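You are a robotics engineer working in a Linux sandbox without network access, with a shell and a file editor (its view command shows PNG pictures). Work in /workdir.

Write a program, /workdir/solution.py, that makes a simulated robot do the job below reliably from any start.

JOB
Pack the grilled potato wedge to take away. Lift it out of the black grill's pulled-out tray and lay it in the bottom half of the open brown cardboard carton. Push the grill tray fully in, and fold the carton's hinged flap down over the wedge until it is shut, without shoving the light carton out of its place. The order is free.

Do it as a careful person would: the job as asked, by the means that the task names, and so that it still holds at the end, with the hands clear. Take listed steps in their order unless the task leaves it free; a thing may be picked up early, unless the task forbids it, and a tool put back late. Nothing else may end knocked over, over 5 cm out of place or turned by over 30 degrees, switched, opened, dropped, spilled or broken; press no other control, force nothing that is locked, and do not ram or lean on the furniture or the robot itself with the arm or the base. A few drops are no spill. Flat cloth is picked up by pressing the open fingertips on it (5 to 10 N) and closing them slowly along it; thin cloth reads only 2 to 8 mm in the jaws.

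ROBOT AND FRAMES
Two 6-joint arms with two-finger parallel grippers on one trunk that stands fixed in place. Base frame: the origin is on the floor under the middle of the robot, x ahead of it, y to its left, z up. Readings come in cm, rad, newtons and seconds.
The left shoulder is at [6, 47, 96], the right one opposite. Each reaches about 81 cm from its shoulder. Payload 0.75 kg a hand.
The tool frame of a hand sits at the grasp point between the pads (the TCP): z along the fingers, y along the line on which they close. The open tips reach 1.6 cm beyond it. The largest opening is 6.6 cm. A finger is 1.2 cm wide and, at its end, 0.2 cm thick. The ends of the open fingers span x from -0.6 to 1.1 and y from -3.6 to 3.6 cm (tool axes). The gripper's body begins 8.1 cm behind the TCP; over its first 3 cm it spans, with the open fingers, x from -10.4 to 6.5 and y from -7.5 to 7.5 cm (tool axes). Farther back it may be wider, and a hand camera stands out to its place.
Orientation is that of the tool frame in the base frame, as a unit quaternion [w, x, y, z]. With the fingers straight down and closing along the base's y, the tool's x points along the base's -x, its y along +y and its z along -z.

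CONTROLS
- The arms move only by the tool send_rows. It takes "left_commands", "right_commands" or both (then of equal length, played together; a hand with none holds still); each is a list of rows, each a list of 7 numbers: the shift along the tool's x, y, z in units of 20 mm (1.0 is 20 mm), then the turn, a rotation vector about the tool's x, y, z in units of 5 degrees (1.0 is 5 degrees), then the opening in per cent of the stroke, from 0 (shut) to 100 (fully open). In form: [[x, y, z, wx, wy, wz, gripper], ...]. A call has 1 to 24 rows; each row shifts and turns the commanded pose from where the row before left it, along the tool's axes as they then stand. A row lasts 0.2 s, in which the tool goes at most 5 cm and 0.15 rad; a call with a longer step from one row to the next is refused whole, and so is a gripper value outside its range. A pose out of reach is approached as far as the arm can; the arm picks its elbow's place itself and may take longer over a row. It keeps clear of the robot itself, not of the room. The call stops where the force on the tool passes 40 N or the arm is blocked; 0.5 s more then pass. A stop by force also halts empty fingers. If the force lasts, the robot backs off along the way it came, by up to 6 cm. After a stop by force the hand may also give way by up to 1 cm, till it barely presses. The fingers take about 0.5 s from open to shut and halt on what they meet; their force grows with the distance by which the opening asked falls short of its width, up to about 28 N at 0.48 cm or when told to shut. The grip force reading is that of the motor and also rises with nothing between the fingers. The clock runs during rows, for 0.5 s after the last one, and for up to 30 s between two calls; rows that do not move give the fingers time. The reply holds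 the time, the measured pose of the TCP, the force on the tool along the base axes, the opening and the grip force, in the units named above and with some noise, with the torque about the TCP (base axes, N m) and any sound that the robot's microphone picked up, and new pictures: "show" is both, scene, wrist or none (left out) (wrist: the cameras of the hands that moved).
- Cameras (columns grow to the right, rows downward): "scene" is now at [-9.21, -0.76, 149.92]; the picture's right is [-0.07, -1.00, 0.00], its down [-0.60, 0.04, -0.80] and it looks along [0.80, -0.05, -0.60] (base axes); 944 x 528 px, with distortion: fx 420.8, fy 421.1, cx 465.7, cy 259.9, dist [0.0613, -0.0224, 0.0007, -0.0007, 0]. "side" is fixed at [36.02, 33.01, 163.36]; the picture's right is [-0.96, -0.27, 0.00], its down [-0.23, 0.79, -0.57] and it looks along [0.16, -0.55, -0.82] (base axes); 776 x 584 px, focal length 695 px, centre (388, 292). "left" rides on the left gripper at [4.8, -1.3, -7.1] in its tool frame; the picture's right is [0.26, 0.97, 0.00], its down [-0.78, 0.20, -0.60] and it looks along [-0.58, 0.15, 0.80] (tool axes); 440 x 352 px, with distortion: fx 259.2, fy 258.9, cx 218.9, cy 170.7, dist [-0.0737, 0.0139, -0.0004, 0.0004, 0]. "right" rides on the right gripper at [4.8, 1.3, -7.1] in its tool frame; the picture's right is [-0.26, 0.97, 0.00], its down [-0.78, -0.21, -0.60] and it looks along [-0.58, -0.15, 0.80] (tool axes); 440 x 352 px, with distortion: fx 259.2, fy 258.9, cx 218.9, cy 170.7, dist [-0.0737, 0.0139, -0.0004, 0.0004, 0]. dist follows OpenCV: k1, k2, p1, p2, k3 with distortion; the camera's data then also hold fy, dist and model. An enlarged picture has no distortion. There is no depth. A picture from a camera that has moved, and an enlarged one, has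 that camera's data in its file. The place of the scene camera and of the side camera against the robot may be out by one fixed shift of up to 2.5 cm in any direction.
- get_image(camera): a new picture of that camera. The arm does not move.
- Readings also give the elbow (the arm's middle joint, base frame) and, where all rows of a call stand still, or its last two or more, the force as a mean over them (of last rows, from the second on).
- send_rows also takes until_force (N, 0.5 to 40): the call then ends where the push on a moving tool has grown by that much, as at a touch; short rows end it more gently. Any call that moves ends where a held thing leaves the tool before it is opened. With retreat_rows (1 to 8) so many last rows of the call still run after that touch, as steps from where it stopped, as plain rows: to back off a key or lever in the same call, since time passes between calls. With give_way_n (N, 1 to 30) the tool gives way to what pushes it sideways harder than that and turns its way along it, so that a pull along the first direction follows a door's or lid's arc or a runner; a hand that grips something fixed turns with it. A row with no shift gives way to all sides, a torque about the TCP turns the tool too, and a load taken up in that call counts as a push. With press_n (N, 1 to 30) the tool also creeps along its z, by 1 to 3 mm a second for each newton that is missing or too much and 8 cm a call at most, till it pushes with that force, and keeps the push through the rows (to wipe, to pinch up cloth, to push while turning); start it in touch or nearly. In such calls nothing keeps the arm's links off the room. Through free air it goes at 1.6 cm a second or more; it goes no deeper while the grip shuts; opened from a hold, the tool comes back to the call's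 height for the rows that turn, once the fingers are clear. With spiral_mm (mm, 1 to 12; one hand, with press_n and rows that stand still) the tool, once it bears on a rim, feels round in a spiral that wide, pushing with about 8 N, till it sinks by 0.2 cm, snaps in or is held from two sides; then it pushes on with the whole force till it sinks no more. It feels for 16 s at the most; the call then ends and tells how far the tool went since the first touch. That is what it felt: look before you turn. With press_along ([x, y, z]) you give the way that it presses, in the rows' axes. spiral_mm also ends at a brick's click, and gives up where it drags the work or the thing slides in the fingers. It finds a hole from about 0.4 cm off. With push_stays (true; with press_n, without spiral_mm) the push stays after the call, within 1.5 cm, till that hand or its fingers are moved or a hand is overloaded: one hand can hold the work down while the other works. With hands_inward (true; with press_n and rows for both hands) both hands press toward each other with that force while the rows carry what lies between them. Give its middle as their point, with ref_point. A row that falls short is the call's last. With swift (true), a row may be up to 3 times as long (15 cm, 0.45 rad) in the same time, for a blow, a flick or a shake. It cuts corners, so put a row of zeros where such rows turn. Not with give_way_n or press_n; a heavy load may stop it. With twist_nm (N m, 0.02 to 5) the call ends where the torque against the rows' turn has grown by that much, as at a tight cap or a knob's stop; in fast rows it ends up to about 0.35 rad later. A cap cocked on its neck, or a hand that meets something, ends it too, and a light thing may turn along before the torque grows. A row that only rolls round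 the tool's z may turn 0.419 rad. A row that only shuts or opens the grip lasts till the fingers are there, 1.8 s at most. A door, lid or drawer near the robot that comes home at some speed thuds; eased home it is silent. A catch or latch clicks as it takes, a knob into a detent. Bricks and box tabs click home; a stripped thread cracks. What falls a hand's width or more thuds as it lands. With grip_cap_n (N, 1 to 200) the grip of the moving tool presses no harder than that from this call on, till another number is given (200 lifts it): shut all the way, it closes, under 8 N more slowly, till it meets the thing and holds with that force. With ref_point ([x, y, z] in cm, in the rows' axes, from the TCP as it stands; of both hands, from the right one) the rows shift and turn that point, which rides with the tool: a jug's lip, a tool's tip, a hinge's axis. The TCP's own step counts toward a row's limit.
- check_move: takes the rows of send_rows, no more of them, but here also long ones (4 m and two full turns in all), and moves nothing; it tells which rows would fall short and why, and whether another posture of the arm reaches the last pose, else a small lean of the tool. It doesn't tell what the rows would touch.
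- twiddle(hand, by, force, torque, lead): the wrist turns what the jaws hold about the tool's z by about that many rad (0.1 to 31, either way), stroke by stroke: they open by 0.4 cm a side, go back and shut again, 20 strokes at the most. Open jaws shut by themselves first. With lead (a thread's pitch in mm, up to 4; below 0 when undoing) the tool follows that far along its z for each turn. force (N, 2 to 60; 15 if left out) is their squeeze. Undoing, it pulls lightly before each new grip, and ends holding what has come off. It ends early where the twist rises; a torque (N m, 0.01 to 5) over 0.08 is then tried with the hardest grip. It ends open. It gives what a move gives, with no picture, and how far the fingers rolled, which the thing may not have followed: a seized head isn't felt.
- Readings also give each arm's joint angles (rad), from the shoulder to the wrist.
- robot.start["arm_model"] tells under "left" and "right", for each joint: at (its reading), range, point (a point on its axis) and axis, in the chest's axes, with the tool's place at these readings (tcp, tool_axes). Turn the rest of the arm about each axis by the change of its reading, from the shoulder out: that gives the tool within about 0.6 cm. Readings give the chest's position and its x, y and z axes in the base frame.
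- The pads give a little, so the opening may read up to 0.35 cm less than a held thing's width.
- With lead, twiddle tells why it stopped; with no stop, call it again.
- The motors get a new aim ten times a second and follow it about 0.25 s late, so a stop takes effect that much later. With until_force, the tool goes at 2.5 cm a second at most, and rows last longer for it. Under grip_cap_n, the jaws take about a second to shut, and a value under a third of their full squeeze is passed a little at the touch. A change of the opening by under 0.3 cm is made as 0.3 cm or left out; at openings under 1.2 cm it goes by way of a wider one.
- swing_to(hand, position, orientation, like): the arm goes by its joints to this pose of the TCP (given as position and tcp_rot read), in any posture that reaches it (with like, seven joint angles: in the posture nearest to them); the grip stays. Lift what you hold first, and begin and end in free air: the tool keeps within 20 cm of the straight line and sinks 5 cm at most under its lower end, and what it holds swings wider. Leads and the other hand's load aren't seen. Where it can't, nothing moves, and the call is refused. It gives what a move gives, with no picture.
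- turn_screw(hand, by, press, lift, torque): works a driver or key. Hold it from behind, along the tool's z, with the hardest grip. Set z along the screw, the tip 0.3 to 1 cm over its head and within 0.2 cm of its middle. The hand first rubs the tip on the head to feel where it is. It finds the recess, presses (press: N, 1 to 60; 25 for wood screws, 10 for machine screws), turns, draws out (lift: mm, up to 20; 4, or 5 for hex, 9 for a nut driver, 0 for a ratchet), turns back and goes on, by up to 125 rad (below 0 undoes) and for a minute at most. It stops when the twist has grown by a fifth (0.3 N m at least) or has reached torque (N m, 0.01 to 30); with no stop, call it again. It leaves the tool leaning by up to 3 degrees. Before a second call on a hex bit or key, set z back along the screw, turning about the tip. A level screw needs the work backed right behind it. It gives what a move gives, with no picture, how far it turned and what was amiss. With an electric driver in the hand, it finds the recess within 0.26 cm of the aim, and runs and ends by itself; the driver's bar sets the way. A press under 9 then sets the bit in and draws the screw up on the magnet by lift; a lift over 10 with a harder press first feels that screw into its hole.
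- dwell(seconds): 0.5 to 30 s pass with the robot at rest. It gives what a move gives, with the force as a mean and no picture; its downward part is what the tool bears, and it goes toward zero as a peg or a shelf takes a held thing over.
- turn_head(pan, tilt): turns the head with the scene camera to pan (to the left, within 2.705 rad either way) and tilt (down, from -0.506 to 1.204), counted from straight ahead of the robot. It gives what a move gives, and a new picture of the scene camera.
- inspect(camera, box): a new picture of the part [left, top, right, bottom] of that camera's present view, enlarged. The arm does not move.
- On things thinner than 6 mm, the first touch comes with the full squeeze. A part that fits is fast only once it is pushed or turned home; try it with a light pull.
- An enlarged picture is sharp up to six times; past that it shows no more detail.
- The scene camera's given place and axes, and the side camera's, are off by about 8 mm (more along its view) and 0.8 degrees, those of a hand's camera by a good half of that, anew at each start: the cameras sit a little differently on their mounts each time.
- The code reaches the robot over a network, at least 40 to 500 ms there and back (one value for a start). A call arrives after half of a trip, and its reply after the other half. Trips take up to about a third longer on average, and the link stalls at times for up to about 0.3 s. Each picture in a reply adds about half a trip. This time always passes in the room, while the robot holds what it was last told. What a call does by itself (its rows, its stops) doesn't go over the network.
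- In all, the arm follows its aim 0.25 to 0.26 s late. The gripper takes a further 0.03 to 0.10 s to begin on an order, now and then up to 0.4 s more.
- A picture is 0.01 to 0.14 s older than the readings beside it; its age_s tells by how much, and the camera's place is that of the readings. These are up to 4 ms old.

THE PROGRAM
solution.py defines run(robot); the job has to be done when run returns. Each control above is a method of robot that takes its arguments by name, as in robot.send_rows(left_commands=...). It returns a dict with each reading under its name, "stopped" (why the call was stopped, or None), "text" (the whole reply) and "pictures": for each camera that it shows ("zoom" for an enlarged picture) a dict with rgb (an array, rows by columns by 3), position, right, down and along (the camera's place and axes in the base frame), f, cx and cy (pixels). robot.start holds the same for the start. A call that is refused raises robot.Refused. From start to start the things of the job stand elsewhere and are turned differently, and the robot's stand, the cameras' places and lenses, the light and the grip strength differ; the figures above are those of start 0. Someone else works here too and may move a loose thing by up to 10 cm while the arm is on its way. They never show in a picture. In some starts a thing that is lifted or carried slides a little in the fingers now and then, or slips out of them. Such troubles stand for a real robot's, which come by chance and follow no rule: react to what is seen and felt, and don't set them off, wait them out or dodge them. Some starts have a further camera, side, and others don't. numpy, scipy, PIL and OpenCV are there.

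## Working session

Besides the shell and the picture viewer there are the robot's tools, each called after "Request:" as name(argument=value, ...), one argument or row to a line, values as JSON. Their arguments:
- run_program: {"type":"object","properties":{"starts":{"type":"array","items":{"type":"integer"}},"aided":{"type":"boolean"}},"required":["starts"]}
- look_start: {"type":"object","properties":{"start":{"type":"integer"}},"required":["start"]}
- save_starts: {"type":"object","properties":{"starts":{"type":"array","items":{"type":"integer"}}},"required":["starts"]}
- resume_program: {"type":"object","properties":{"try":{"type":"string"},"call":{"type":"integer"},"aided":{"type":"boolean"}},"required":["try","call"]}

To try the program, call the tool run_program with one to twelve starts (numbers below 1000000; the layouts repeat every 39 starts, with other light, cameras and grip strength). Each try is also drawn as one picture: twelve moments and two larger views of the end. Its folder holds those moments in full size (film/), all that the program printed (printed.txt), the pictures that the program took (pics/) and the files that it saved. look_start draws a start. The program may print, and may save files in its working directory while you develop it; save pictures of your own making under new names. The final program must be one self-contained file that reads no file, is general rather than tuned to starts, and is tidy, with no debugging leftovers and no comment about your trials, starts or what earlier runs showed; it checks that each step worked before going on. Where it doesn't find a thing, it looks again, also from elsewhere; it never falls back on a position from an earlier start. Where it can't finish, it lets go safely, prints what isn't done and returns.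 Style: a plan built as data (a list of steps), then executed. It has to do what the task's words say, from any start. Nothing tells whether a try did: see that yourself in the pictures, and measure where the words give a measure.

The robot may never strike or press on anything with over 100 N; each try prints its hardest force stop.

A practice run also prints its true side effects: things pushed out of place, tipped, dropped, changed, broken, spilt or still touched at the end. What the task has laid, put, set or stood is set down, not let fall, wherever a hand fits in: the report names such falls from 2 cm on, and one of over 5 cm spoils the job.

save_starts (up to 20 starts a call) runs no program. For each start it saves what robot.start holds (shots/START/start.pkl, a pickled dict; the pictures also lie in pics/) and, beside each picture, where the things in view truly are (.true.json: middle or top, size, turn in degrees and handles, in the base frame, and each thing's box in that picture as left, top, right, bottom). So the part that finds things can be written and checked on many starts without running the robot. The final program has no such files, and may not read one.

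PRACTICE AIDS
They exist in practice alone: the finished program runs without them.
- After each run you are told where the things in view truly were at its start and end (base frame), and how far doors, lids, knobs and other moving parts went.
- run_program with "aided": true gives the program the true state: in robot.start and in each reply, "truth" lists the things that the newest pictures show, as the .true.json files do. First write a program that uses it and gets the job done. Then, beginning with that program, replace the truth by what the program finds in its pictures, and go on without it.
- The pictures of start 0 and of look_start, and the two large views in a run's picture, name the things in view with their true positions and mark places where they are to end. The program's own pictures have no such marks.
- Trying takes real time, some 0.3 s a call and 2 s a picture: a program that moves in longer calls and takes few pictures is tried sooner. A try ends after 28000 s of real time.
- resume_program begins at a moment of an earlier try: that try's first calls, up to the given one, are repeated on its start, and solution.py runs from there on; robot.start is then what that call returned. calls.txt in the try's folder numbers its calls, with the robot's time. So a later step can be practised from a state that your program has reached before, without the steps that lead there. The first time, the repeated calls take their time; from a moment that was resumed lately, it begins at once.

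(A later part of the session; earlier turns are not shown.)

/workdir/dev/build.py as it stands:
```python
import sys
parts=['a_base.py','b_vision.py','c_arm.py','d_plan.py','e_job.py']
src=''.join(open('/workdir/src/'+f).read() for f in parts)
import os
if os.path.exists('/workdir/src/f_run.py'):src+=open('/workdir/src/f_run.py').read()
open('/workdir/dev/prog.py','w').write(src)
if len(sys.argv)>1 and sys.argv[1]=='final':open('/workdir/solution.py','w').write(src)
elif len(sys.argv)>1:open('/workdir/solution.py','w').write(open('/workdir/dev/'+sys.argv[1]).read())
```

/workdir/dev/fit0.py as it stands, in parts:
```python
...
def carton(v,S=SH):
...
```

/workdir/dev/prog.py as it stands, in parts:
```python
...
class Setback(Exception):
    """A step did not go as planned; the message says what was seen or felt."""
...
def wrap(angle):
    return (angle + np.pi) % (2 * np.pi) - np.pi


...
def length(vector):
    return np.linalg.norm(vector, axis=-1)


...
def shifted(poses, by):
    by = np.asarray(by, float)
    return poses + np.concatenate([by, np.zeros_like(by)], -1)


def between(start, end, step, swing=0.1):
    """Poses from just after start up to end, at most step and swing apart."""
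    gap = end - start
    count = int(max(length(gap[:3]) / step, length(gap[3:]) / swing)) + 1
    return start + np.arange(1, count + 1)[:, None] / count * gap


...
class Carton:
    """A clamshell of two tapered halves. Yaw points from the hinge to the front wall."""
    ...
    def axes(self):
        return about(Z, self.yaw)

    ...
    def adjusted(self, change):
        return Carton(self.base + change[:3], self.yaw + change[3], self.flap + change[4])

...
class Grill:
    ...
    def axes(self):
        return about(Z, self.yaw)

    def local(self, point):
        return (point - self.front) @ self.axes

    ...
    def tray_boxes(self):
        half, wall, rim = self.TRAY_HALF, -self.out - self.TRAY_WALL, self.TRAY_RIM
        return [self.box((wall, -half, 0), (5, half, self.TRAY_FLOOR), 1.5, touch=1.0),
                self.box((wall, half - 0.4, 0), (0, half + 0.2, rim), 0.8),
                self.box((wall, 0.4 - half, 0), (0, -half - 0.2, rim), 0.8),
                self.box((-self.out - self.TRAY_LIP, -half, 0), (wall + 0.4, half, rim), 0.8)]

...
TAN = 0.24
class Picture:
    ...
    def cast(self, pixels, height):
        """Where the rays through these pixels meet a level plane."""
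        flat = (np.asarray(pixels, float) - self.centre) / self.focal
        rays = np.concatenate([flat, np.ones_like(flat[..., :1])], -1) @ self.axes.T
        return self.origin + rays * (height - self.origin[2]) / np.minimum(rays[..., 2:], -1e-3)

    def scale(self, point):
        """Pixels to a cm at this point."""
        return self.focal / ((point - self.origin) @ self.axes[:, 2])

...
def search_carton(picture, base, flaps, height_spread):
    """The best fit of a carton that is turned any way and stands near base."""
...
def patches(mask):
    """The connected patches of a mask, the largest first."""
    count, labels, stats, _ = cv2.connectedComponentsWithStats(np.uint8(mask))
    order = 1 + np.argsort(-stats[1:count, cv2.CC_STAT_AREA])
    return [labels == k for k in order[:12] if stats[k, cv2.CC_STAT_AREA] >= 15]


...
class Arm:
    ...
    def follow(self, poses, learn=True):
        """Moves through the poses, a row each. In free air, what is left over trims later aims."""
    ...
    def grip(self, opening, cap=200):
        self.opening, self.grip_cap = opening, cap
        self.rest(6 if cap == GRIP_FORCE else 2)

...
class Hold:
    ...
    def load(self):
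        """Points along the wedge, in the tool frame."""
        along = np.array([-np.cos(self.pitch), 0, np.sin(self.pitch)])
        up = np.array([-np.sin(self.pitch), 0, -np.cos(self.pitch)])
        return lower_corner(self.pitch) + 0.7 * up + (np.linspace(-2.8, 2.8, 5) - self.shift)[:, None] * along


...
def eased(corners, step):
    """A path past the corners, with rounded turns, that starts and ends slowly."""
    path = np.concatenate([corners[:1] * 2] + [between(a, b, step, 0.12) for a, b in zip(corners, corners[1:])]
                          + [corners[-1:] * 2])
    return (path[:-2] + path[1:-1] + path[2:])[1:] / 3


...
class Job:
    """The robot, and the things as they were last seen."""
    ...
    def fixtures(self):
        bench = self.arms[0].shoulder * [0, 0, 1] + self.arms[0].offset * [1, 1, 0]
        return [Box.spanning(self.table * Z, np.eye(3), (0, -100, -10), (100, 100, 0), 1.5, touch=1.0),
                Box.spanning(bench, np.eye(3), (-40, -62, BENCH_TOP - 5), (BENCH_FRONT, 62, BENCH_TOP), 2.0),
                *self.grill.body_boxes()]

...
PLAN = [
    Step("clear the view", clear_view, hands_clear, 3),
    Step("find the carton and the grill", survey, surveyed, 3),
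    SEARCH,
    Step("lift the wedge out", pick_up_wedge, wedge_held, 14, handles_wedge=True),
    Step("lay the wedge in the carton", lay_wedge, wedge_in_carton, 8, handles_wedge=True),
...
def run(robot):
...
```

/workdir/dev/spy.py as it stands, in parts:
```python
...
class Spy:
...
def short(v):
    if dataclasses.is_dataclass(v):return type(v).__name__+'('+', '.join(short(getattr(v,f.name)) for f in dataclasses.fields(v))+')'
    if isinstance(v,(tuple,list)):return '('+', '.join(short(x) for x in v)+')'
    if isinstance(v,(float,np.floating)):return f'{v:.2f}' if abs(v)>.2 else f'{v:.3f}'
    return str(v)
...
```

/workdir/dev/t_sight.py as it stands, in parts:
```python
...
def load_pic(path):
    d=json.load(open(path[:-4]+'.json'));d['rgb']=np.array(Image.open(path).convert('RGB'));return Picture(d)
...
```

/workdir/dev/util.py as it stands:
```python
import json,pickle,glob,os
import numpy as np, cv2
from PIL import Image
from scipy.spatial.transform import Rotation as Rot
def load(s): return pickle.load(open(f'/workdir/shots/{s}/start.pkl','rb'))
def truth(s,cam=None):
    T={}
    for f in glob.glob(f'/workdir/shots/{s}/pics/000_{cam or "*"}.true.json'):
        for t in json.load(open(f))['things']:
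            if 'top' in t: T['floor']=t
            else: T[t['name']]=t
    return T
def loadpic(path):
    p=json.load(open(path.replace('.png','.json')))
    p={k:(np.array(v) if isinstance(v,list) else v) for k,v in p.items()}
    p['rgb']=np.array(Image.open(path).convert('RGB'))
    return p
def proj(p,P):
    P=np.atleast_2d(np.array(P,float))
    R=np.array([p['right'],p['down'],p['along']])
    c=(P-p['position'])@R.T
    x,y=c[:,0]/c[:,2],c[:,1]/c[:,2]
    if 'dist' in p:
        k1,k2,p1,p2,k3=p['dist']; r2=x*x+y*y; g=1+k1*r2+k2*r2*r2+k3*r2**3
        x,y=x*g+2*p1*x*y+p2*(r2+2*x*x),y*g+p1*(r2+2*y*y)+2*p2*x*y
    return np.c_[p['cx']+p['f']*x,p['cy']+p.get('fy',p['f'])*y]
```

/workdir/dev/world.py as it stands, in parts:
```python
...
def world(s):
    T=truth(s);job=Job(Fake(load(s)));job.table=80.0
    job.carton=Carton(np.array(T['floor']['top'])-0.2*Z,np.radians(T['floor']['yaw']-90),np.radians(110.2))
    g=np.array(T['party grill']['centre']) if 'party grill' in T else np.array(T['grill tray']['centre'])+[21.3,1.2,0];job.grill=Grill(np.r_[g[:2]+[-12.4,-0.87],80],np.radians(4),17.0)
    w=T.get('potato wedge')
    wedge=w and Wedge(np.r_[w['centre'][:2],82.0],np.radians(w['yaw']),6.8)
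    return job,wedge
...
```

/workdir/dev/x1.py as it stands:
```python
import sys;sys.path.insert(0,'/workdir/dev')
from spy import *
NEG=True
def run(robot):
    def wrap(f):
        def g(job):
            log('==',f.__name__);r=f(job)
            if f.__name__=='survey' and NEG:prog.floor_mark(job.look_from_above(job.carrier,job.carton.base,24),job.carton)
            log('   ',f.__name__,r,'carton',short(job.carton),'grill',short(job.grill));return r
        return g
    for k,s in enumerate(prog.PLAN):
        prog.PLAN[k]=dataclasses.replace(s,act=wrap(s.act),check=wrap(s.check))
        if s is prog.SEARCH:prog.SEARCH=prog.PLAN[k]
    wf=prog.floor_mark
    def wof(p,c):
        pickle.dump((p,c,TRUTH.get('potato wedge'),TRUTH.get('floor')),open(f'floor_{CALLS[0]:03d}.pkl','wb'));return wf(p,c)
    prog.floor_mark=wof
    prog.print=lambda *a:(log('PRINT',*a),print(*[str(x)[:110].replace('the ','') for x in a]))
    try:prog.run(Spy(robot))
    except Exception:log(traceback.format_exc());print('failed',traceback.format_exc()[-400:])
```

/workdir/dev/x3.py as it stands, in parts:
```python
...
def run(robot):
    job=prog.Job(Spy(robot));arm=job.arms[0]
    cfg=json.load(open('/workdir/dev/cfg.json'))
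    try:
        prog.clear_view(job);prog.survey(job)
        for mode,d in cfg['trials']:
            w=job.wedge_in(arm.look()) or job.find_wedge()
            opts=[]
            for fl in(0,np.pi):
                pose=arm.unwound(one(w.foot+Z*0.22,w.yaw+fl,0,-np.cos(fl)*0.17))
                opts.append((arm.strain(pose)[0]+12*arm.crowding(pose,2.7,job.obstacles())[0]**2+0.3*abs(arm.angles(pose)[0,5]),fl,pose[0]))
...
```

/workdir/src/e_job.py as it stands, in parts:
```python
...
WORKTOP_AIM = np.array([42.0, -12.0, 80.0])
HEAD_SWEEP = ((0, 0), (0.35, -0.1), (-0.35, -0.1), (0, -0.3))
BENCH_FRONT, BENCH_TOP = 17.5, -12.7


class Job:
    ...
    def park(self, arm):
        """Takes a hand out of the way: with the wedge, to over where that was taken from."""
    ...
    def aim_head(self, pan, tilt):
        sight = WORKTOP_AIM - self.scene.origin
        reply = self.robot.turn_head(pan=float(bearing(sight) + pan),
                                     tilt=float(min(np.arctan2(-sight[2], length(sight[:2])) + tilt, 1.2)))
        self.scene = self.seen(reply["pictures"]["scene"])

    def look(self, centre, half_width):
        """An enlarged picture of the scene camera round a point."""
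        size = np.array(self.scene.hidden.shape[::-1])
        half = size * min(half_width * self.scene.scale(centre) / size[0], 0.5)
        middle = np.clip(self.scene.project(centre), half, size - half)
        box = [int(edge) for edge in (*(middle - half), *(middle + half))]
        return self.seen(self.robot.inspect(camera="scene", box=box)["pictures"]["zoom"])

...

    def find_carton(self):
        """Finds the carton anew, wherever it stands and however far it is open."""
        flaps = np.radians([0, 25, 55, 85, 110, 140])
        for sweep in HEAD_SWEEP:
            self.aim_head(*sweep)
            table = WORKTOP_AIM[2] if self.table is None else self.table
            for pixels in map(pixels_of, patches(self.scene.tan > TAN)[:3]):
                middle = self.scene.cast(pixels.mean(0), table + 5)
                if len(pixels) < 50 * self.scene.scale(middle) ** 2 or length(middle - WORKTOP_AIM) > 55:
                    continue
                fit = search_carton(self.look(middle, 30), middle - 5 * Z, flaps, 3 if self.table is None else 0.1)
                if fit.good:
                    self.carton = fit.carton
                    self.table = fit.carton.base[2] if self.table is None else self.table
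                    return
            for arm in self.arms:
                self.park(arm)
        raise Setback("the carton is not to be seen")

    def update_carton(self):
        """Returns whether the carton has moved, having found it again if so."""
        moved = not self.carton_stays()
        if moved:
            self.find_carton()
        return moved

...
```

```bash
cd /workdir && cat dev/t_sight.py | head -40; cat dev/world.py | head -60; ls runs/024_start18 runs/024_start18/pics | head -60; grep -v '^  #' runs/024_start18/log.txt | cut -c1-220 | head -30; ls shots/18 shots/18/pics
```

```text
import sys,glob,json,re;sys.path.insert(0,'/workdir/dev')
from prog import *
from PIL import Image
np.set_printoptions(precision=2,suppress=True,linewidth=200)
def load_pic(path):
    d=json.load(open(path[:-4]+'.json'));d['rgb']=np.array(Image.open(path).convert('RGB'));return Picture(d)
class A(Arm):
    def __init__(s):pass
def views(run):
    log=open(run+'/log.txt').read()
    top=eval(re.search(r'floor.top=(\[.*?\])',log)[1]);yaw=float(re.search(r'floor.yaw=(\S+)',log)[1])
    true=Carton(np.array(top)-0.2*Z,np.radians(yaw-90),np.radians(110.2))
    mount=np.array([float(v) for v in re.search(r'finger_offset \(\[(.*?)\]',log)[1].split()])
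    w=np.array([float(v) for v in re.search(r'search_carton CartonFit\(Carton\(\[(.*?)\]',log)[1].split()])
    p0=load_pic(run+'/pics/000_right.png')
    out=[]
    ax=np.array([[-0.26,0.97,0],[-0.78,-0.21,-0.60],[-0.58,-0.15,0.80]]).T;u,_,v=np.linalg.svd(ax);ax=u@v
    for f in sorted(glob.glob(run+'/pics/*_right.png')):
        p=load_pic(f);F=p.axes@ax.T;tcp=p.origin-F@[4.8,1.3,-7.1];p.origin=p.origin+F@mount
        px=p.project(true.middle)
        if not(110<px[0]<330 and 60<px[1]<290) or length(p.origin-true.middle)>45:continue
        fingers=np.r_[FINGER+[0,3.3,0,0],(FINGER+[0,3.3,0,0])*[1,-1,1,1]]
        ball=choices(*[(-1,0,1)]*3).T;ball=ball[length(ball)>0];ball/=length(ball)[:,None]
        p.hide([tcp+F@c[:3]+ball*(c[3]+.4) for c in fingers])
        out.append((f,p,tcp,F))
    return true,w,out
if __name__=='__main__':
  for run in sys.argv[1:]:
    true,w,vs=views(run);print(run,'world-true',w-true.base)
    for f,p,tcp,F in vs:
        for sp in (2.5,0.6):
            fit=sight_carton(p,true,tcp,sp)
            print('  ',f[-13:-10],sp,'d %.0f'%length(p.origin-true.base),'yaw %.1f'%pose_of(tcp,F)[3],'err',true.base-fit.carton.base,'twist',np.degrees(fit.twist).round(1),'%.2f %.2f'%(fit.matched,fit.overlap),end=' |')
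        print()
"""offline jobs built from the truth of saved starts"""
import sys;sys.path.insert(0,'/workdir/dev')
from util import *
import prog
from prog import *
np.set_printoptions(precision=2,suppress=True,linewidth=200)
class Fake:
    def __init__(s,start):s.start=start
def world(s):
    T=truth(s);job=Job(Fake(load(s)));job.table=80.0
    job.carton=Carton(np.array(T['floor']['top'])-0.2*Z,np.radians(T['floor']['yaw']-90),np.radians(110.2))
    g=np.array(T['party grill']['centre']) if 'party grill' in T else np.array(T['grill tray']['centre'])+[21.3,1.2,0];job.grill=Grill(np.r_[g[:2]+[-12.4,-0.87],80],np.radians(4),17.0)
    w=T.get('potato wedge')
    wedge=w and Wedge(np.r_[w['centre'][:2],82.0],np.radians(w['yaw']),6.8)
    return job,wedge
if __name__=='__main__':
    for s in range(20):
        job,w=world(s);c=job.carton
        print(s,c.base[:2],round(np.degrees(wrap(c.yaw))),'flap mid',(c.hinge+c.flap_axes@[6.7,0,1.7])[:2],'grill',job.grill.front[:2],'wedge',w and (job.grill.local(w.foot)[:2],round(np.degrees(w.yaw))))
runs/024_start18:
calls.txt
film
film.png
log.txt
pics
printed.txt
solution.py

runs/024_start18/pics:
000_left.json
000_left.png
000_right.json
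000_right.png
000_scene.json
000_scene.png
000_side.json
000_side.png
003_right.json
003_right.png
007_left.json
007_left.png
008_scene.json
008_scene.png
009_zoom.json
009_zoom.png
010_scene.json
010_scene.png
011_zoom.json
011_zoom.png
012_scene.json
012_scene.png
013_zoom.json
013_zoom.png
014_scene.json
014_scene.png
015_zoom.json
015_zoom.png
016_scene.json
016_scene.png
017_zoom.json
017_zoom.png
018_scene.json
018_scene.png
019_zoom.json
019_zoom.png
020_scene.json
020_scene.png
021_zoom.json
021_zoom.png
022_scene.json
022_scene.png
023_zoom.json
023_zoom.png
024_scene.json
024_scene.png
025_zoom.json
025_zoom.png
026_scene.json
026_scene.png
== clear_view
> finger_offset ([-0.05 -0.39  0.38], 0.95) [0.1s]
> finger_offset ([ 0.69 -0.27 -0.24], 0.88) [0.1s]
    clear_view None carton None grill None
== hands_clear
    hands_clear True carton None grill None
== survey
> search_carton CartonFit(Carton([37.89 -1.53 83.54], 6.02, -0.144), [ 0. -0. -0.], 0.84, 0.88) [1.7s]
> locate_grill (Grill([ 49.56 -28.72  83.54], 0.073, 0.000), 0.26) [0.4s]
> locate_grill (Grill([ 49.56 -29.02  83.54], 0.085, 0.000), 0.32) [0.1s]
> tray_travel (11.90, 0.20) [0.0s]
> locate_grill (Grill([ 51.56 -26.02  83.54], -0.051, 0.000), 0.35) [0.3s]
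> locate_grill (Grill([ 49.44 -26.1   83.54], -0.056, 0.000), 0.34) [0.1s]
> tray_travel (16.50, 0.178) [0.0s]
> locate_grill (Grill([ 52.86 -27.94  83.54], -0.003, 0.000), 0.38) [0.2s]
> locate_grill (Grill([ 49.52 -28.46  83.54], 0.040, 0.000), 0.28) [0.1s]
> tray_travel (11.30, 0.21) [0.0s]
> locate_grill (Grill([ 52.7  -27.06  83.54], -0.024, 0.000), 0.31) [0.4s]
> locate_grill (Grill([ 49.9  -28.6   83.54], 0.070, 0.000), 0.27) [0.0s]
> tray_travel (11.80, 0.22) [0.0s]
PRINT find the carton and the grill: the grill and its tray are not to be seen
== survey
> search_carton CartonFit(Carton([37.97 -1.57 83.54], 6.02, -0.147), [-0.  0. -0.], 0.83, 0.88) [1.8s]
> locate_grill (Grill([ 48.66 -28.12  83.54], 0.030, 0.000), 0.29) [0.4s]
> locate_grill (Grill([ 49.2  -29.02  83.54], 0.076, 0.000), 0.29) [0.1s]
> tray_travel (11.60, 0.20) [0.0s]
> locate_grill (Grill([ 51.7  -26.18  83.54], -0.062, 0.000), 0.34) [0.3s]
> locate_grill (Grill([ 49.4  -26.16  83.54], -0.050, 0.000), 0.32) [0.1s]
> tray_travel (16.50, 0.178) [0.0s]
> locate_grill (Grill([ 52.78 -27.9   83.54], -0.012, 0.000), 0.36) [0.4s]
shots/18:
pics
start.pkl

shots/18/pics:
000_left.json
000_left.png
000_left.true.json
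000_right.json
000_right.png
000_right.true.json
000_scene.json
000_scene.png
000_scene.true.json
000_side.json
000_side.png
000_side.true.json
```

```bash
cd /workdir && cat > dev/t_search.py <<'EOF'
import sys,glob,re;sys.path.insert(0,'/workdir/dev')
from t_sight import *
import prog
fits=[]
f0=prog.fit_carton
def fc(*a):
    r=f0(*a);fits.append(r);return r
prog.fit_carton=fc
def one(run):
    log=open(run+'/log.txt').read()
    top=eval(re.search(r'floor.top=(\[.*?\])',log)[1]);yaw=float(re.search(r'floor.yaw=(\S+)',log)[1])
    true=Carton(np.array(top)-0.2*Z,np.radians(yaw-90),np.radians(110.2))
    z=sorted(glob.glob(run+'/pics/*_zoom.png'))[0]
    p=load_pic(z)
    mid=p.cast(p.centre,85)
    out=[run[5:],str(true.base),'%.2f'%wrap(true.yaw)]
    for fl in ([0,25,55,85,110,140],[85,110,135]):
        fits.clear()
        r=search_carton(p,mid-5*Z,np.radians(fl),3)
        out.append('\n     '+' | '.join('%s%s %.2f %.2f m%.2f o%.2f'%('*' if f is r else '',(f.carton.base-true.base).round(1),wrap(f.carton.yaw-true.yaw),f.carton.flap,f.matched,f.overlap) for f in fits))
    return ' '.join(out)
if __name__=='__main__':
    from multiprocessing import Pool
    with Pool(4) as P:
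        for o in P.imap(one,sys.argv[1:]):print(o)
EOF
nproc; python3 dev/t_search.py runs/020_* runs/021_* runs/023_* runs/024_*
```

```text
2
020_start0 [49.1  3.9 80. ] -2.83 
     *[-0.2 -1.1 -2.7] 0.00 1.93 m0.84 o0.92 | [-0.2 -1.1 -2.7] 0.00 1.93 m0.84 o0.92 | [-0.2 -1.1 -2.7] 0.00 1.93 m0.84 o0.92 | [-0.2 -1.1 -2.7] 0.00 1.93 m0.84 o0.92 
     *[-0.2 -1.1 -2.7] 0.00 1.93 m0.84 o0.92 | [-0.2 -1.1 -2.7] 0.00 1.93 m0.84 o0.92 | [-0.2 -1.1 -2.7] 0.00 1.93 m0.84 o0.92 | [-0.2 -1.1 -2.7] 0.00 1.93 m0.84 o0.92
020_start1 [44.3 -1.5 80. ] -0.05 
     [-0.5  1.2 -0.4] 1.55 0.00 m0.80 o0.93 | [-2.1  0.7  2.5] 3.12 -0.26 m0.61 o0.89 | *[-1.8  0.9  1.3] -0.01 -0.06 m0.88 o0.93 | [-0.2  1.5 -0.9] -1.60 0.02 m0.85 o0.91 
     [0.8 0.7 0.8] 0.00 1.89 m0.92 o0.95 | *[1.  0.7 0.6] 0.00 1.92 m0.98 o0.96 | [-2.7  0.8  4.1] -0.02 1.56 m0.54 o0.83 | [-1.2  0.7  2.8] -0.02 1.72 m0.70 o0.90
020_start12 [30.4  3.8 80. ] 3.02 
     *[-1.9 -2.  -1.4] 0.02 1.93 m0.84 o0.91 | [-1.9 -2.  -1.4] 0.02 1.93 m0.84 o0.91 | [-1.9 -2.  -1.4] 0.02 1.93 m0.84 o0.91 | [ 1.5 -2.3 -1.7] 0.02 1.54 m0.37 o0.84 
     *[-1.9 -2.  -1.4] 0.02 1.93 m0.84 o0.91 | [-1.9 -2.  -1.4] 0.02 1.93 m0.84 o0.91 | [-1.9 -2.  -1.4] 0.02 1.93 m0.84 o0.91 | [ 1.5 -2.3 -1.7] 0.02 1.54 m0.37 o0.84
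020_start6 [34.  -3.9 80. ] 1.59 
     *[ 1.3 -0.7 -1.8] -0.00 1.92 m0.89 o0.95 | [ 1.3 -0.7 -1.8] -0.00 1.92 m0.89 o0.95 | [  5.1 -12.    0.3] -2.49 2.50 m0.29 o0.79 | [ 1.3 -0.7 -1.8] -0.00 1.92 m0.89 o0.95 
     *[ 1.3 -0.7 -1.8] -0.00 1.92 m0.89 o0.95 | [ 1.3 -0.7 -1.8] -0.00 1.92 m0.89 o0.95 | [  5.4 -12.1  -0.2] -2.51 2.51 m0.30 o0.80 | [ 1.3 -0.7 -1.8] -0.00 1.92 m0.89 o0.95
020_start9 [35.4  6.9 80. ] 0.96 
     [-0.5  2.  -1. ] 0.01 1.92 m0.80 o0.92 | [-2.7 -3.   4.1] -1.56 1.54 m0.34 o0.66 | *[-0.3  2.1 -1.3] 0.02 1.93 m0.81 o0.92 | [ 0.2 -3.5  0.2] -1.48 1.94 m0.31 o0.71 
     [-0.5  2.  -1. ] 0.01 1.92 m0.80 o0.92 | [-2.7 -3.   4.1] -1.56 1.54 m0.34 o0.66 | *[-0.3  2.1 -1.3] 0.02 1.93 m0.81 o0.92 | [ 0.2 -3.5  0.2] -1.48 1.94 m0.31 o0.71
021_start2 [41.5  3.3 80. ] -0.02 
     *[ 1.2  1.3 -0.1] -0.00 1.93 m0.96 o0.95 | [-2.6  1.3  1.8] -0.01 -0.05 m0.74 o0.89 | [-3.7  0.7  3.4] 3.14 -0.16 m0.57 o0.84 | [-1.7  1.3  0.5] 1.56 -0.00 m0.69 o0.89 
     *[ 1.2  1.3 -0.1] -0.00 1.93 m0.96 o0.95 | [-1.9  1.3  3.2] -0.00 1.64 m0.71 o0.86 | [ 1.2  1.3 -0.1] -0.00 1.93 m0.96 o0.95 | [-3.3  1.3  4.6] -0.00 1.50 m0.50 o0.81
021_start3 [31.7  5.8 80. ] -1.33 
     *[ 2.   1.4 -1.3] 0.01 1.92 m0.76 o0.94 | [ 2.   1.4 -1.3] 0.01 1.92 m0.76 o0.94 | [ 2.   1.4 -1.3] 0.01 1.92 m0.76 o0.94 | [ 2.   1.4 -1.3] 0.01 1.92 m0.76 o0.94 
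     *[ 2.   1.4 -1.3] 0.01 1.92 m0.76 o0.94 | [ 2.   1.4 -1.3] 0.01 1.92 m0.76 o0.94 | [ 2.   1.4 -1.3] 0.01 1.92 m0.76 o0.94 | [ 2.   1.4 -1.3] 0.01 1.92 m0.76 o0.94
021_start4 [36.3 -3.4 80. ] 0.56 
     [ 0.5  3.1 -1. ] 0.01 1.93 m0.98 o0.95 | *[ 0.5  3.1 -1. ] 0.01 1.93 m0.98 o0.95 | [-6.2  3.   4.4] 0.01 0.00 m0.71 o0.76 | [-6.6  3.1  5. ] -3.13 0.00 m0.59 o0.75 
     [ 0.5  3.1 -1. ] 0.01 1.93 m0.98 o0.95 | [ 0.5  3.1 -1. ] 0.01 1.93 m0.98 o0.95 | [ 3.6 -2.  -8.4] -1.45 1.81 m0.38 o0.76 | *[ 0.5  3.1 -1. ] 0.01 1.93 m0.98 o0.95
021_start5 [33.9 -6.5 80. ] -1.15 
     *[ 0.5 -1.   0.2] -0.01 1.93 m0.75 o0.95 | [-2.6 -0.1  3.7] 0.12 1.78 m0.46 o0.87 | [ 2.7  4.6 -5.1] 1.82 1.42 m0.35 o0.82 | [ 2.8  2.8 -4. ] 1.34 1.23 m0.21 o0.75 
     *[ 0.5 -1.   0.2] -0.01 1.93 m0.75 o0.95 | [-2.6 -0.1  3.7] 0.12 1.78 m0.46 o0.87 | [ 0.5 -1.   0.1] -0.01 1.93 m0.75 o0.95 | [ 2.7  4.6 -5.1] 1.82 1.42 m0.35 o0.82
021_start7 [30.4 -6.2 80. ] -1.24 
     [-1.6 -1.6 -1.9] -0.00 1.92 m0.96 o0.94 | [-1.6 -1.6 -1.9] -0.00 1.93 m0.92 o0.93 | *[-1.6 -1.6 -1.9] -0.00 1.92 m0.96 o0.94 | [-2.2  4.8 -0.7] 1.81 1.48 m0.22 o0.77 
     [-1.6 -1.6 -1.9] -0.00 1.92 m0.96 o0.94 | [-1.6 -1.6 -1.9] -0.00 1.92 m0.96 o0.94 | *[-1.6 -1.6 -1.9] -0.00 1.92 m0.96 o0.94 | [-2.2  4.8 -0.7] 1.81 1.48 m0.22 o0.77
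021_start8 [36.1 -2.8 80. ] -1.68 
     [-2.4 -1.  -1.4] 0.00 1.93 m0.76 o0.93 | [-2.4 -1.  -1.4] 0.00 1.93 m0.76 o0.93 | *[-2.4 -1.  -1.4] 0.00 1.93 m0.76 o0.94 | [ 3.4 10.3 -1. ] 2.53 2.51 m0.28 o0.79 
     [-2.4 -1.  -1.4] 0.00 1.93 m0.76 o0.93 | [-2.4 -1.  -1.4] 0.00 1.93 m0.76 o0.93 | *[-2.4 -1.  -1.4] 0.00 1.93 m0.76 o0.94 | [ 2.7 10.   0.6] 2.47 2.47 m0.29 o0.79
023_start10 [28.1 -9.  80. ] -1.29 
     [-0.1  1.4 -2.2] 0.01 1.91 m0.72 o0.95 | *[-0.1  1.4 -2.2] 0.01 1.91 m0.72 o0.95 | [-0.1  1.4 -2.2] 0.01 1.91 m0.72 o0.95 | [-0.1  1.4 -2.2] 0.01 1.91 m0.72 o0.95 
     *[-0.1  1.4 -2.2] 0.01 1.91 m0.73 o0.95 | [-0.1  1.4 -2.2] 0.01 1.91 m0.72 o0.95 | [-0.1  1.4 -2.2] 0.01 1.91 m0.72 o0.95 | [-0.1  1.4 -2.2] 0.01 1.91 m0.72 o0.95
023_start11 [40.1  4.3 80. ] 1.24 
     *[ 0.4 -1.4 -1.9] -0.01 1.93 m0.80 o0.93 | [-3.7 -2.5  2.5] -0.17 1.74 m0.42 o0.83 | [ 1.7 -2.9 -4.1] -0.46 1.73 m0.24 o0.78 | [  6.4  -5.7 -10.4] 0.02 1.52 m0.31 o0.78 
     *[ 0.4 -1.4 -1.9] -0.01 1.93 m0.80 o0.93 | [-3.7 -2.5  2.5] -0.17 1.74 m0.42 o0.83 | [ 1.7 -2.9 -4.1] -0.46 1.73 m0.24 o0.78 | [  6.4  -5.7 -10.4] 0.02 1.52 m0.31 o0.78
023_start13 [ 31.9 -10.7  80. ] -2.29 
     *[ 0.9 -0.3 -1.3] 0.01 1.91 m0.67 o0.92 | [ 0.9 -0.3 -1.4] 0.01 1.91 m0.67 o0.92 | [13.2  7.6 -1.3] 2.62 2.52 m0.29 o0.79 | [ 0.9 -0.3 -1.4] 0.01 1.91 m0.67 o0.92 
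     *[ 0.9 -0.3 -1.3] 0.01 1.91 m0.67 o0.92 | [ 0.9 -0.3 -1.4] 0.01 1.91 m0.67 o0.92 | [ 0.9 -0.3 -1.4] 0.01 1.91 m0.67 o0.92 | [ 0.9 -0.3 -1.3] 0.01 1.91 m0.67 o0.92
023_start14 [36.8 -2.1 80. ] 2.65 
     *[-1.1  0.7 -0.6] -0.01 1.92 m0.87 o0.93 | [-1.1  0.7 -0.6] -0.01 1.92 m0.87 o0.93 | [-1.1  0.7 -0.6] -0.01 1.92 m0.87 o0.93 | [-1.1  0.7 -0.6] -0.01 1.92 m0.87 o0.93 
     *[-1.1  0.7 -0.6] -0.01 1.92 m0.87 o0.93 | [-1.1  0.7 -0.6] -0.01 1.92 m0.87 o0.93 | [-1.1  0.7 -0.6] -0.01 1.92 m0.87 o0.93 | [-1.1  0.7 -0.6] -0.01 1.92 m0.87 o0.93
023_start15 [43.5  4.6 80. ] -2.98 
     *[ 1.   0.5 -1. ] 0.02 1.92 m0.95 o0.95 | [ 1.   0.5 -1. ] 0.02 2.47 m0.84 o0.93 | [ 1.   0.5 -1. ] 0.02 1.92 m0.95 o0.95 | [ 1.   0.5 -1. ] 0.02 1.92 m0.95 o0.95 
     *[ 1.   0.5 -1. ] 0.02 1.92 m0.95 o0.95 | [ 1.   0.5 -1. ] 0.02 2.47 m0.84 o0.93 | [ 1.   0.5 -1. ] 0.02 1.92 m0.95 o0.95 | [ 1.   0.5 -1. ] 0.02 1.92 m0.95 o0.95
023_start7 [30.4 -6.2 80. ] -1.24 
     *[-1.6 -1.6 -1.9] -0.00 1.92 m0.96 o0.94 | [-1.6 -1.6 -1.9] -0.00 1.93 m0.94 o0.93 | [-1.6 -1.6 -1.9] -0.00 1.92 m0.96 o0.94 | [-2.2  4.8 -0.7] 1.81 1.48 m0.22 o0.77 
     *[-1.6 -1.6 -1.9] -0.00 1.92 m0.96 o0.94 | [-1.6 -1.6 -1.9] -0.00 1.92 m0.96 o0.94 | [-1.6 -1.6 -1.9] -0.00 1.92 m0.96 o0.94 | [-2.2  4.8 -0.7] 1.81 1.48 m0.22 o0.77
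024_start16 [36.5  6.9 80. ] -2.02 
     *[ 1.2 -0.5 -1.8] 0.00 1.92 m0.88 o0.95 | [ 1.2 -0.5 -1.8] 0.00 1.92 m0.88 o0.95 | [ 1.2 -0.5 -1.8] 0.00 1.92 m0.88 o0.95 | [ 1.2 -0.5 -1.8] 0.00 1.92 m0.88 o0.95 
     *[ 1.2 -0.5 -1.8] 0.00 1.92 m0.88 o0.95 | [ 1.2 -0.5 -1.8] 0.00 1.92 m0.88 o0.95 | [ 1.2 -0.5 -1.8] 0.00 1.92 m0.88 o0.95 | [ 1.2 -0.5 -1.8] 0.00 1.92 m0.88 o0.95
024_start17 [47.9 -3.9 80. ] -1.64 
     *[-1.1  0.8 -1.2] -0.00 1.91 m0.75 o0.91 | [-1.1  0.8 -1.2] -0.00 1.91 m0.75 o0.91 | [ 5.1 10.3 -0.1] 2.37 2.54 m0.17 o0.75 | [-3.1  3.2  2.6] 0.57 1.50 m0.27 o0.77 
     *[-1.1  0.8 -1.2] -0.00 1.91 m0.75 o0.91 | [-1.1  0.8 -1.2] -0.00 1.91 m0.75 o0.91 | [ 5.5 10.3 -0.6] 2.37 2.54 m0.17 o0.75 | [-1.1  0.8 -1.2] -0.00 1.91 m0.75 o0.91
024_start18 [43.1 -4.2 80. ] -0.26 
     [-2.3  1.9 -1.1] 1.57 -0.00 m0.69 o0.87 | [-4.6  1.7  2.2] 3.14 -0.16 m0.54 o0.82 | *[-5.2  2.7  3.5] -0.00 -0.14 m0.84 o0.88 | [-2.2  2.1 -1.1] -1.57 -0.00 m0.74 o0.86 
     *[ 0.5  1.5 -1.6] 0.00 1.90 m1.00 o0.95 | [ 0.3  1.5 -1.4] 0.00 1.88 m0.91 o0.94 | [-18.1   5.   26.1] 0.20 2.01 m0.18 o0.36 | [ 0.1  1.6 -1.2] -0.00 1.85 m0.89 o0.93
024_start19 [35.3 -5.4 80. ] 0.23 
     *[1.2 1.2 1.2] -0.00 1.93 m0.99 o0.91 | [-4.4  1.5  5.6] -3.13 -0.04 m0.67 o0.82 | [-2.9  1.2  3.2] 0.01 0.05 m0.66 o0.85 | [-3.8  1.5  4.6] -1.56 0.01 m0.67 o0.83 
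     *[1.2 1.2 1.2] -0.00 1.93 m0.99 o0.91 | [1.1 1.2 1.3] -0.00 1.92 m0.92 o0.90 | [ 0.7 -0.8  0.6] -0.50 1.52 m0.12 o0.76 | [-1.5 -3.1  1. ] -1.00 1.50 m0.18 o0.71
024_start43 [36.3 -3.4 80. ] 0.56 
     [-0.1 -2.1 -0.5] 0.01 1.91 m0.97 o0.95 | *[-0.1 -2.1 -0.5] 0.01 1.91 m0.97 o0.96 | [ 0.4 -2.2 -0.9] 0.03 1.97 m0.73 o0.93 | [-6.8 -3.6  7.1] 1.59 -0.02 m0.45 o0.79 
     [-0.1 -2.1 -0.5] 0.01 1.91 m0.97 o0.95 | *[-0.1 -2.1 -0.5] 0.01 1.91 m0.97 o0.96 | [ 0.4 -2.2 -0.9] 0.03 1.97 m0.73 o0.93 | [-0.7 -7.2 -1.6] -1.44 1.66 m0.26 o0.74
024_start48 [35.4  6.9 80. ] 0.98 
     *[-0.8 -1.7  0. ] -0.03 1.88 m0.77 o0.91 | [-1.2 -6.   0.8] -1.60 1.46 m0.27 o0.73 | [ 1.3 -1.  -2.2] -0.25 1.89 m0.21 o0.80 | [ 2.1 -7.5 -1.9] -1.54 2.03 m0.36 o0.73 
     *[-0.8 -1.7  0. ] -0.03 1.88 m0.77 o0.91 | [-1.2 -6.   0.8] -1.60 1.46 m0.27 o0.73 | [ 1.3 -1.  -2.2] -0.25 1.89 m0.21 o0.80 | [ 2.1 -7.5 -1.9] -1.54 2.03 m0.36 o0.73
```

```bash
cd /workdir && cp -r src src_v24 && python3 - <<'EOF'
import re
p='src/e_job.py';s=open(p).read()
old=s[s.index('    def find_carton(self):'):s.index('    def update_carton(self):')]
new='''    def find_carton(self):
        """Finds the carton anew. At first it is open, and its foot gives the height of the worktop."""
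        first = self.grill is None
        table, spread = (WORKTOP_AIM[2], 3) if first else (self.table, 0.1)
        for sweep in HEAD_SWEEP:
            self.aim_head(*sweep)
            for pixels in map(pixels_of, patches(self.scene.tan > TAN)[:3]):
                middle = self.scene.cast(pixels.mean(0), table + 5)
                if len(pixels) < 50 * self.scene.scale(middle) ** 2 or length(middle - WORKTOP_AIM) > 55:
                    continue
                picture = self.look(middle, 30)
                fit = max((search_carton(picture, middle - 5 * Z, flaps, spread)
                           for flaps in ([FLAP_OPEN] if first else [FLAP_OPEN, FLAP_AJAR])), key=lambda fit: fit.merit)
                if fit.good:
                    self.carton, self.table = fit.carton, fit.carton.base[2] if first else table
                    return
            for arm in self.arms:
                self.park(arm)
        raise Setback("the carton is not to be seen")

'''
s=s.replace(old,new)
s=s.replace('BENCH_FRONT, BENCH_TOP = 17.5, -12.7\n','BENCH_FRONT, BENCH_TOP = 17.5, -12.7\nFLAP_OPEN, FLAP_AJAR = np.radians([85, 110, 135]), np.radians([0, 25, 55])\n')
open(p,'w').write(s)
EOF
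python3 dev/build.py x1.py; grep -h "grip_cap\|w 1\.[23]" runs/024_start16/log.txt | head -5; grep -n "PRINT" -B6 runs/024_start16/log.txt runs/024_start17/log.txt | cut -c1-260 | head -60
```

```text
  #43 59.2 r n6 [ 34.91 -33.13  83.9 ] F [-1. -1.  1.] w 1.33 2.4   wedge.centre=[34.4, -33.5, 82.7]
  #72 93.0 r n6 [ 34.54 -33.79  83.86] F [-6. -0.  1.] w 1.36 3.7   wedge.centre=[34.1, -33.8, 82.8]  tray.now=16.88
  #101 128.4 r n10 [ 34.35 -34.84  85.76] F [  0.   1. -10.] w 1.36 3.8   wedge.centre=[34.0, -34.8, 84.7]
  #102 129.2 r n1 [ 34.37 -34.84  85.78] F [ 0.  1. -9.] w 1.36 3.9   wedge.centre=[34.1, -34.8, 84.7]
  #104 130.9 r n2 [ 34.37 -34.9   86.28] F [ -0.   2. -10.] w 1.36 3.9   wedge.centre=[34.1, -34.9, 85.2]
runs/024_start16/log.txt-77-  #40 54.9 r n1 [ 34.84 -33.31  83.83] F [ 1. -1. 10.] w 2.65 0.1  
runs/024_start16/log.txt-78-  #41 55.7 r n1 [ 34.91 -33.32  83.84] F [-1. -2. 15.] w 2.65 0.1   wedge.centre=[34.7, -33.6, 82.7]  tray.now=16.93
runs/024_start16/log.txt-79-  #42 56.5 r n1 [ 34.92 -33.16  83.9 ] F [-1. -1.  1.] w 2.69 0.0  
runs/024_start16/log.txt-80-> feel -0.62 [0.0s]
runs/024_start16/log.txt-81-  #43 59.2 r n6 [ 34.91 -33.13  83.9 ] F [-1. -1.  1.] w 1.33 2.4   wedge.centre=[34.4, -33.5, 82.7]
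runs/024_start16/log.txt-82-  #44 62.6 r n10 [ 34.78 -33.67  85.96] F [2. 1. 0.] w 0.0 19.1 stopped in row 10 (right hand): the held thing left the tool; the commanded pose is now the measured one ['stopped in row 10 (right hand): the held thing left the tool;
runs/024_start16/log.txt:83:PRINT lift the wedge out: the right arm was stopped: stopped in row 10 (right hand): the held thing left the tool; the commanded pose is now the measured one
--
runs/024_start16/log.txt-124-  #69 88.4 r n1 [ 34.41 -33.85  83.84] F [ 2. -1. 10.] w 2.65 0.1  
runs/024_start16/log.txt-125-  #70 89.2 r n1 [ 34.48 -33.84  83.81] F [ 3. -2. 15.] w 2.61 0.0   wedge.centre=[34.1, -33.8, 82.7]  tray.now=16.88
runs/024_start16/log.txt-126-  #71 90.2 r n1 [ 34.46 -33.85  83.83] F [-8. -4.  3.] w 2.65 0.0    tray.now=16.87
runs/024_start16/log.txt-127-> feel 0.052 [0.0s]
runs/024_start16/log.txt-128-  #72 93.0 r n6 [ 34.54 -33.79  83.86] F [-6. -0.  1.] w 1.36 3.7   wedge.centre=[34.1, -33.8, 82.8]  tray.now=16.88
runs/024_start16/log.txt-129-  #73 96.2 r n10 [ 34.58 -34.41  85.84] F [3. 2. 0.] w 0.08 0.2 stopped in row 10 (right hand): the held thing left the tool; the commanded pose is now the measured one ['stopped in row 10 (right hand): the held thing left the tool
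runs/024_start16/log.txt:130:PRINT lift the wedge out: the right arm was stopped: stopped in row 10 (right hand): the held thing left the tool; the commanded pose is now the measured one
--
runs/024_start16/log.txt-293-> carton_stays True [0.2s]
runs/024_start16/log.txt-294-    flap_shut True carton Carton([37.36  6.15 78.75], 4.27, 0.020) grill Grill([ 50.24 -35.44  78.21], 0.072, -1.60)
runs/024_start16/log.txt-295-== withdraw
runs/024_start16/log.txt-296-    withdraw None carton Carton([37.36  6.15 78.75], 4.27, 0.020) grill Grill([ 50.24 -35.44  78.21], 0.072, -1.60)
runs/024_start16/log.txt-297-== hands_clear
runs/024_start16/log.txt-298-    hands_clear True carton Carton([37.36  6.15 78.75], 4.27, 0.020) grill Grill([ 50.24 -35.44  78.21], 0.072, -1.60)
runs/024_start16/log.txt:299:PRINT Done: the wedge is in the carton, the tray is in and the flap is shut.
--
runs/024_start17/log.txt-89-== lay_wedge
runs/024_start17/log.txt-90-  #48 inspect
runs/024_start17/log.txt-91-> carton_stays True [0.2s]
runs/024_start17/log.txt-92-> plan_carry 15 [ 40.59 -28.62  85.35   1.45   0.16  -0.32] [ 43.8  -14.97  85.33   2.22   0.26  -0.08] [46.56 -3.27 85.36  2.88  0.34  0.13] end [46.56 -3.27 80.91  2.88  0.34  0.13] offset [-0.9  -0.15 -1.04]
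runs/024_start17/log.txt-93-  #49 61.0 r n2 [ 42.23 -29.04  86.82] F [ -1.  -2. -10.] w 1.36 5.5   wedge.centre=[41.9, -29.1, 85.3]
runs/024_start17/log.txt-94-  #50 63.0 r n14 [ 44.02 -20.76  86.83] F [2. 1. 2.] w 0.0 0.1 stopped in row 5 (right hand): the held thing left the tool; the commanded pose is now the measured one ['stopped in row 5 (right hand): the held thing left the tool; th
runs/024_start17/log.txt:95:PRINT lay the wedge in the carton: the right arm was stopped: stopped in row 5 (right hand): the held thing left the tool; the commanded pose is now the measured one
--
runs/024_start17/log.txt-267-> carton_stays True [0.2s]
runs/024_start17/log.txt-268-    flap_shut True carton Carton([46.37 -3.2  79.47], 4.65, -0.013) grill Grill([ 52.62 -33.86  78.84], 0.065, -1.60)
runs/024_start17/log.txt-269-== withdraw
runs/024_start17/log.txt-270-    withdraw None carton Carton([46.37 -3.2  79.47], 4.65, -0.013) grill Grill([ 52.62 -33.86  78.84], 0.065, -1.60)
runs/024_start17/log.txt-271-== hands_clear
runs/024_start17/log.txt-272-    hands_clear True carton Carton([46.37 -3.2  79.47], 4.65, -0.013) grill Grill([ 52.62 -33.86  78.84], 0.065, -1.60)
runs/024_start17/log.txt:273:PRINT Done: the wedge is in the carton, the tray is in and the flap is shut.
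```

```bash
cd /workdir && cat > dev/x2.py <<'EOF'
import sys,os,re,json;sys.path.insert(0,'/workdir/dev')
from spy import *
from dataclasses import replace
def run(robot):
    log('cwd',os.getcwd())
    cfg=json.load(open('/workdir/dev/cfg.json'))
    top=[t for t in robot.start['truth'] if 'top' in t][0]['top']
    import world
    s=min(range(20),key=lambda k:np.linalg.norm(np.array(world.truth(k)['floor']['top'])-top))
    modes=set(cfg.get(str(s),[]));log('layout',s,modes);print(s,modes)
    def wrap(f):
        def g(job):
            log('==',f.__name__);r=f(job)
            log('   ',f.__name__,r,'carton',short(job.carton),'grill',short(job.grill));return r
        return g
    for k,st in enumerate(prog.PLAN):
        prog.PLAN[k]=dataclasses.replace(st,act=wrap(st.act),check=wrap(st.check))
        if st is prog.SEARCH:prog.SEARCH=prog.PLAN[k]
    def once(m):
        if m in modes:modes.discard(m);log('INJECT',m);return True
    ap=prog.approach
    def approach(job,arm,pinch):
        if once('wedge'):
            d=np.array([1.0,6.0 if job.grill.local(job.wedge.foot)[1]<0 else -6.0,0])
            job.wedge=replace(job.wedge,foot=job.wedge.foot+d);pinch=replace(pinch,pose=prog.shifted(pinch.pose,d))
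        return ap(job,arm,pinch)
    prog.approach=approach
    pl=prog.plan_laying
    uc=prog.Job.update_carton
    def update(job):
        r=uc(job)
        if job.carrier.holding and once('carton'):
            job.carton=job.carton.adjusted(np.array([0,-5,0,0.2,0]))
        if job.tray_home and once('carton2'):
            job.carton=replace(job.carton,base=job.carton.base-5*job.carton.axes[:,0])
        return r
    prog.Job.update_carton=update
    pc=prog.plan_carry
    ca=prog.Job.carry
    def carry(job,pose):
        arm=job.carrier
        for m,gap in(('drop',4.0),('drop2',1.0)):
          if once(m):
            path=pc(arm,pose,job.hold.load,job.carton,job.grill,job.fixtures()+job.grill.tray_boxes())
            arm.follow(prog.eased([arm.pose,path[0]],1.5))
            fine=np.concatenate([prog.between(a,b,0.7) for a,b in zip(path,path[1:])])
            if m=='drop':k=next(i for i,p in enumerate(fine) if job.grill.local(p[:3])[1]>18+gap or job.grill.local(p[:3])[0]<-20-gap)
            else:k=next(i for i,p in enumerate(fine) if np.abs((p[:3]-job.carton.base)@job.carton.axes)[:2].max()<6.5+2.5)
            n=np.argmin(prog.length(path[:,:3]-fine[k][:3]))
            arm.follow(np.r_[path[1:n],[fine[k]]]);arm.grip(4.0);arm.grip(0,prog.GRIP_FORCE)
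            raise prog.Setback('injected drop')
        return ca(job,pose)
    prog.Job.carry=carry
    if 'giveup' in modes:
        def bad(job,pose):raise prog.Setback('injected')
        cs=prog.Job.carton_stays
        prog.Job.carton_stays=lambda job:cs(job) and not(job.carrier.holding and prog.length(job.carrier.place-job.carton.base)<10)
    prog.print=lambda *a:(log('PRINT',*a),print(*[str(x)[:90].replace('the ','') for x in a]))
    try:prog.run(Spy(robot))
    except Exception:log(traceback.format_exc());print('failed',traceback.format_exc()[-400:])
EOF
echo '{"18":["drop"],"1":["wedge","carton"],"3":["drop2","carton2"],"5":["drop"]}' > dev/cfg.json; python3 dev/build.py x2.py
```

```text
(no output)
```

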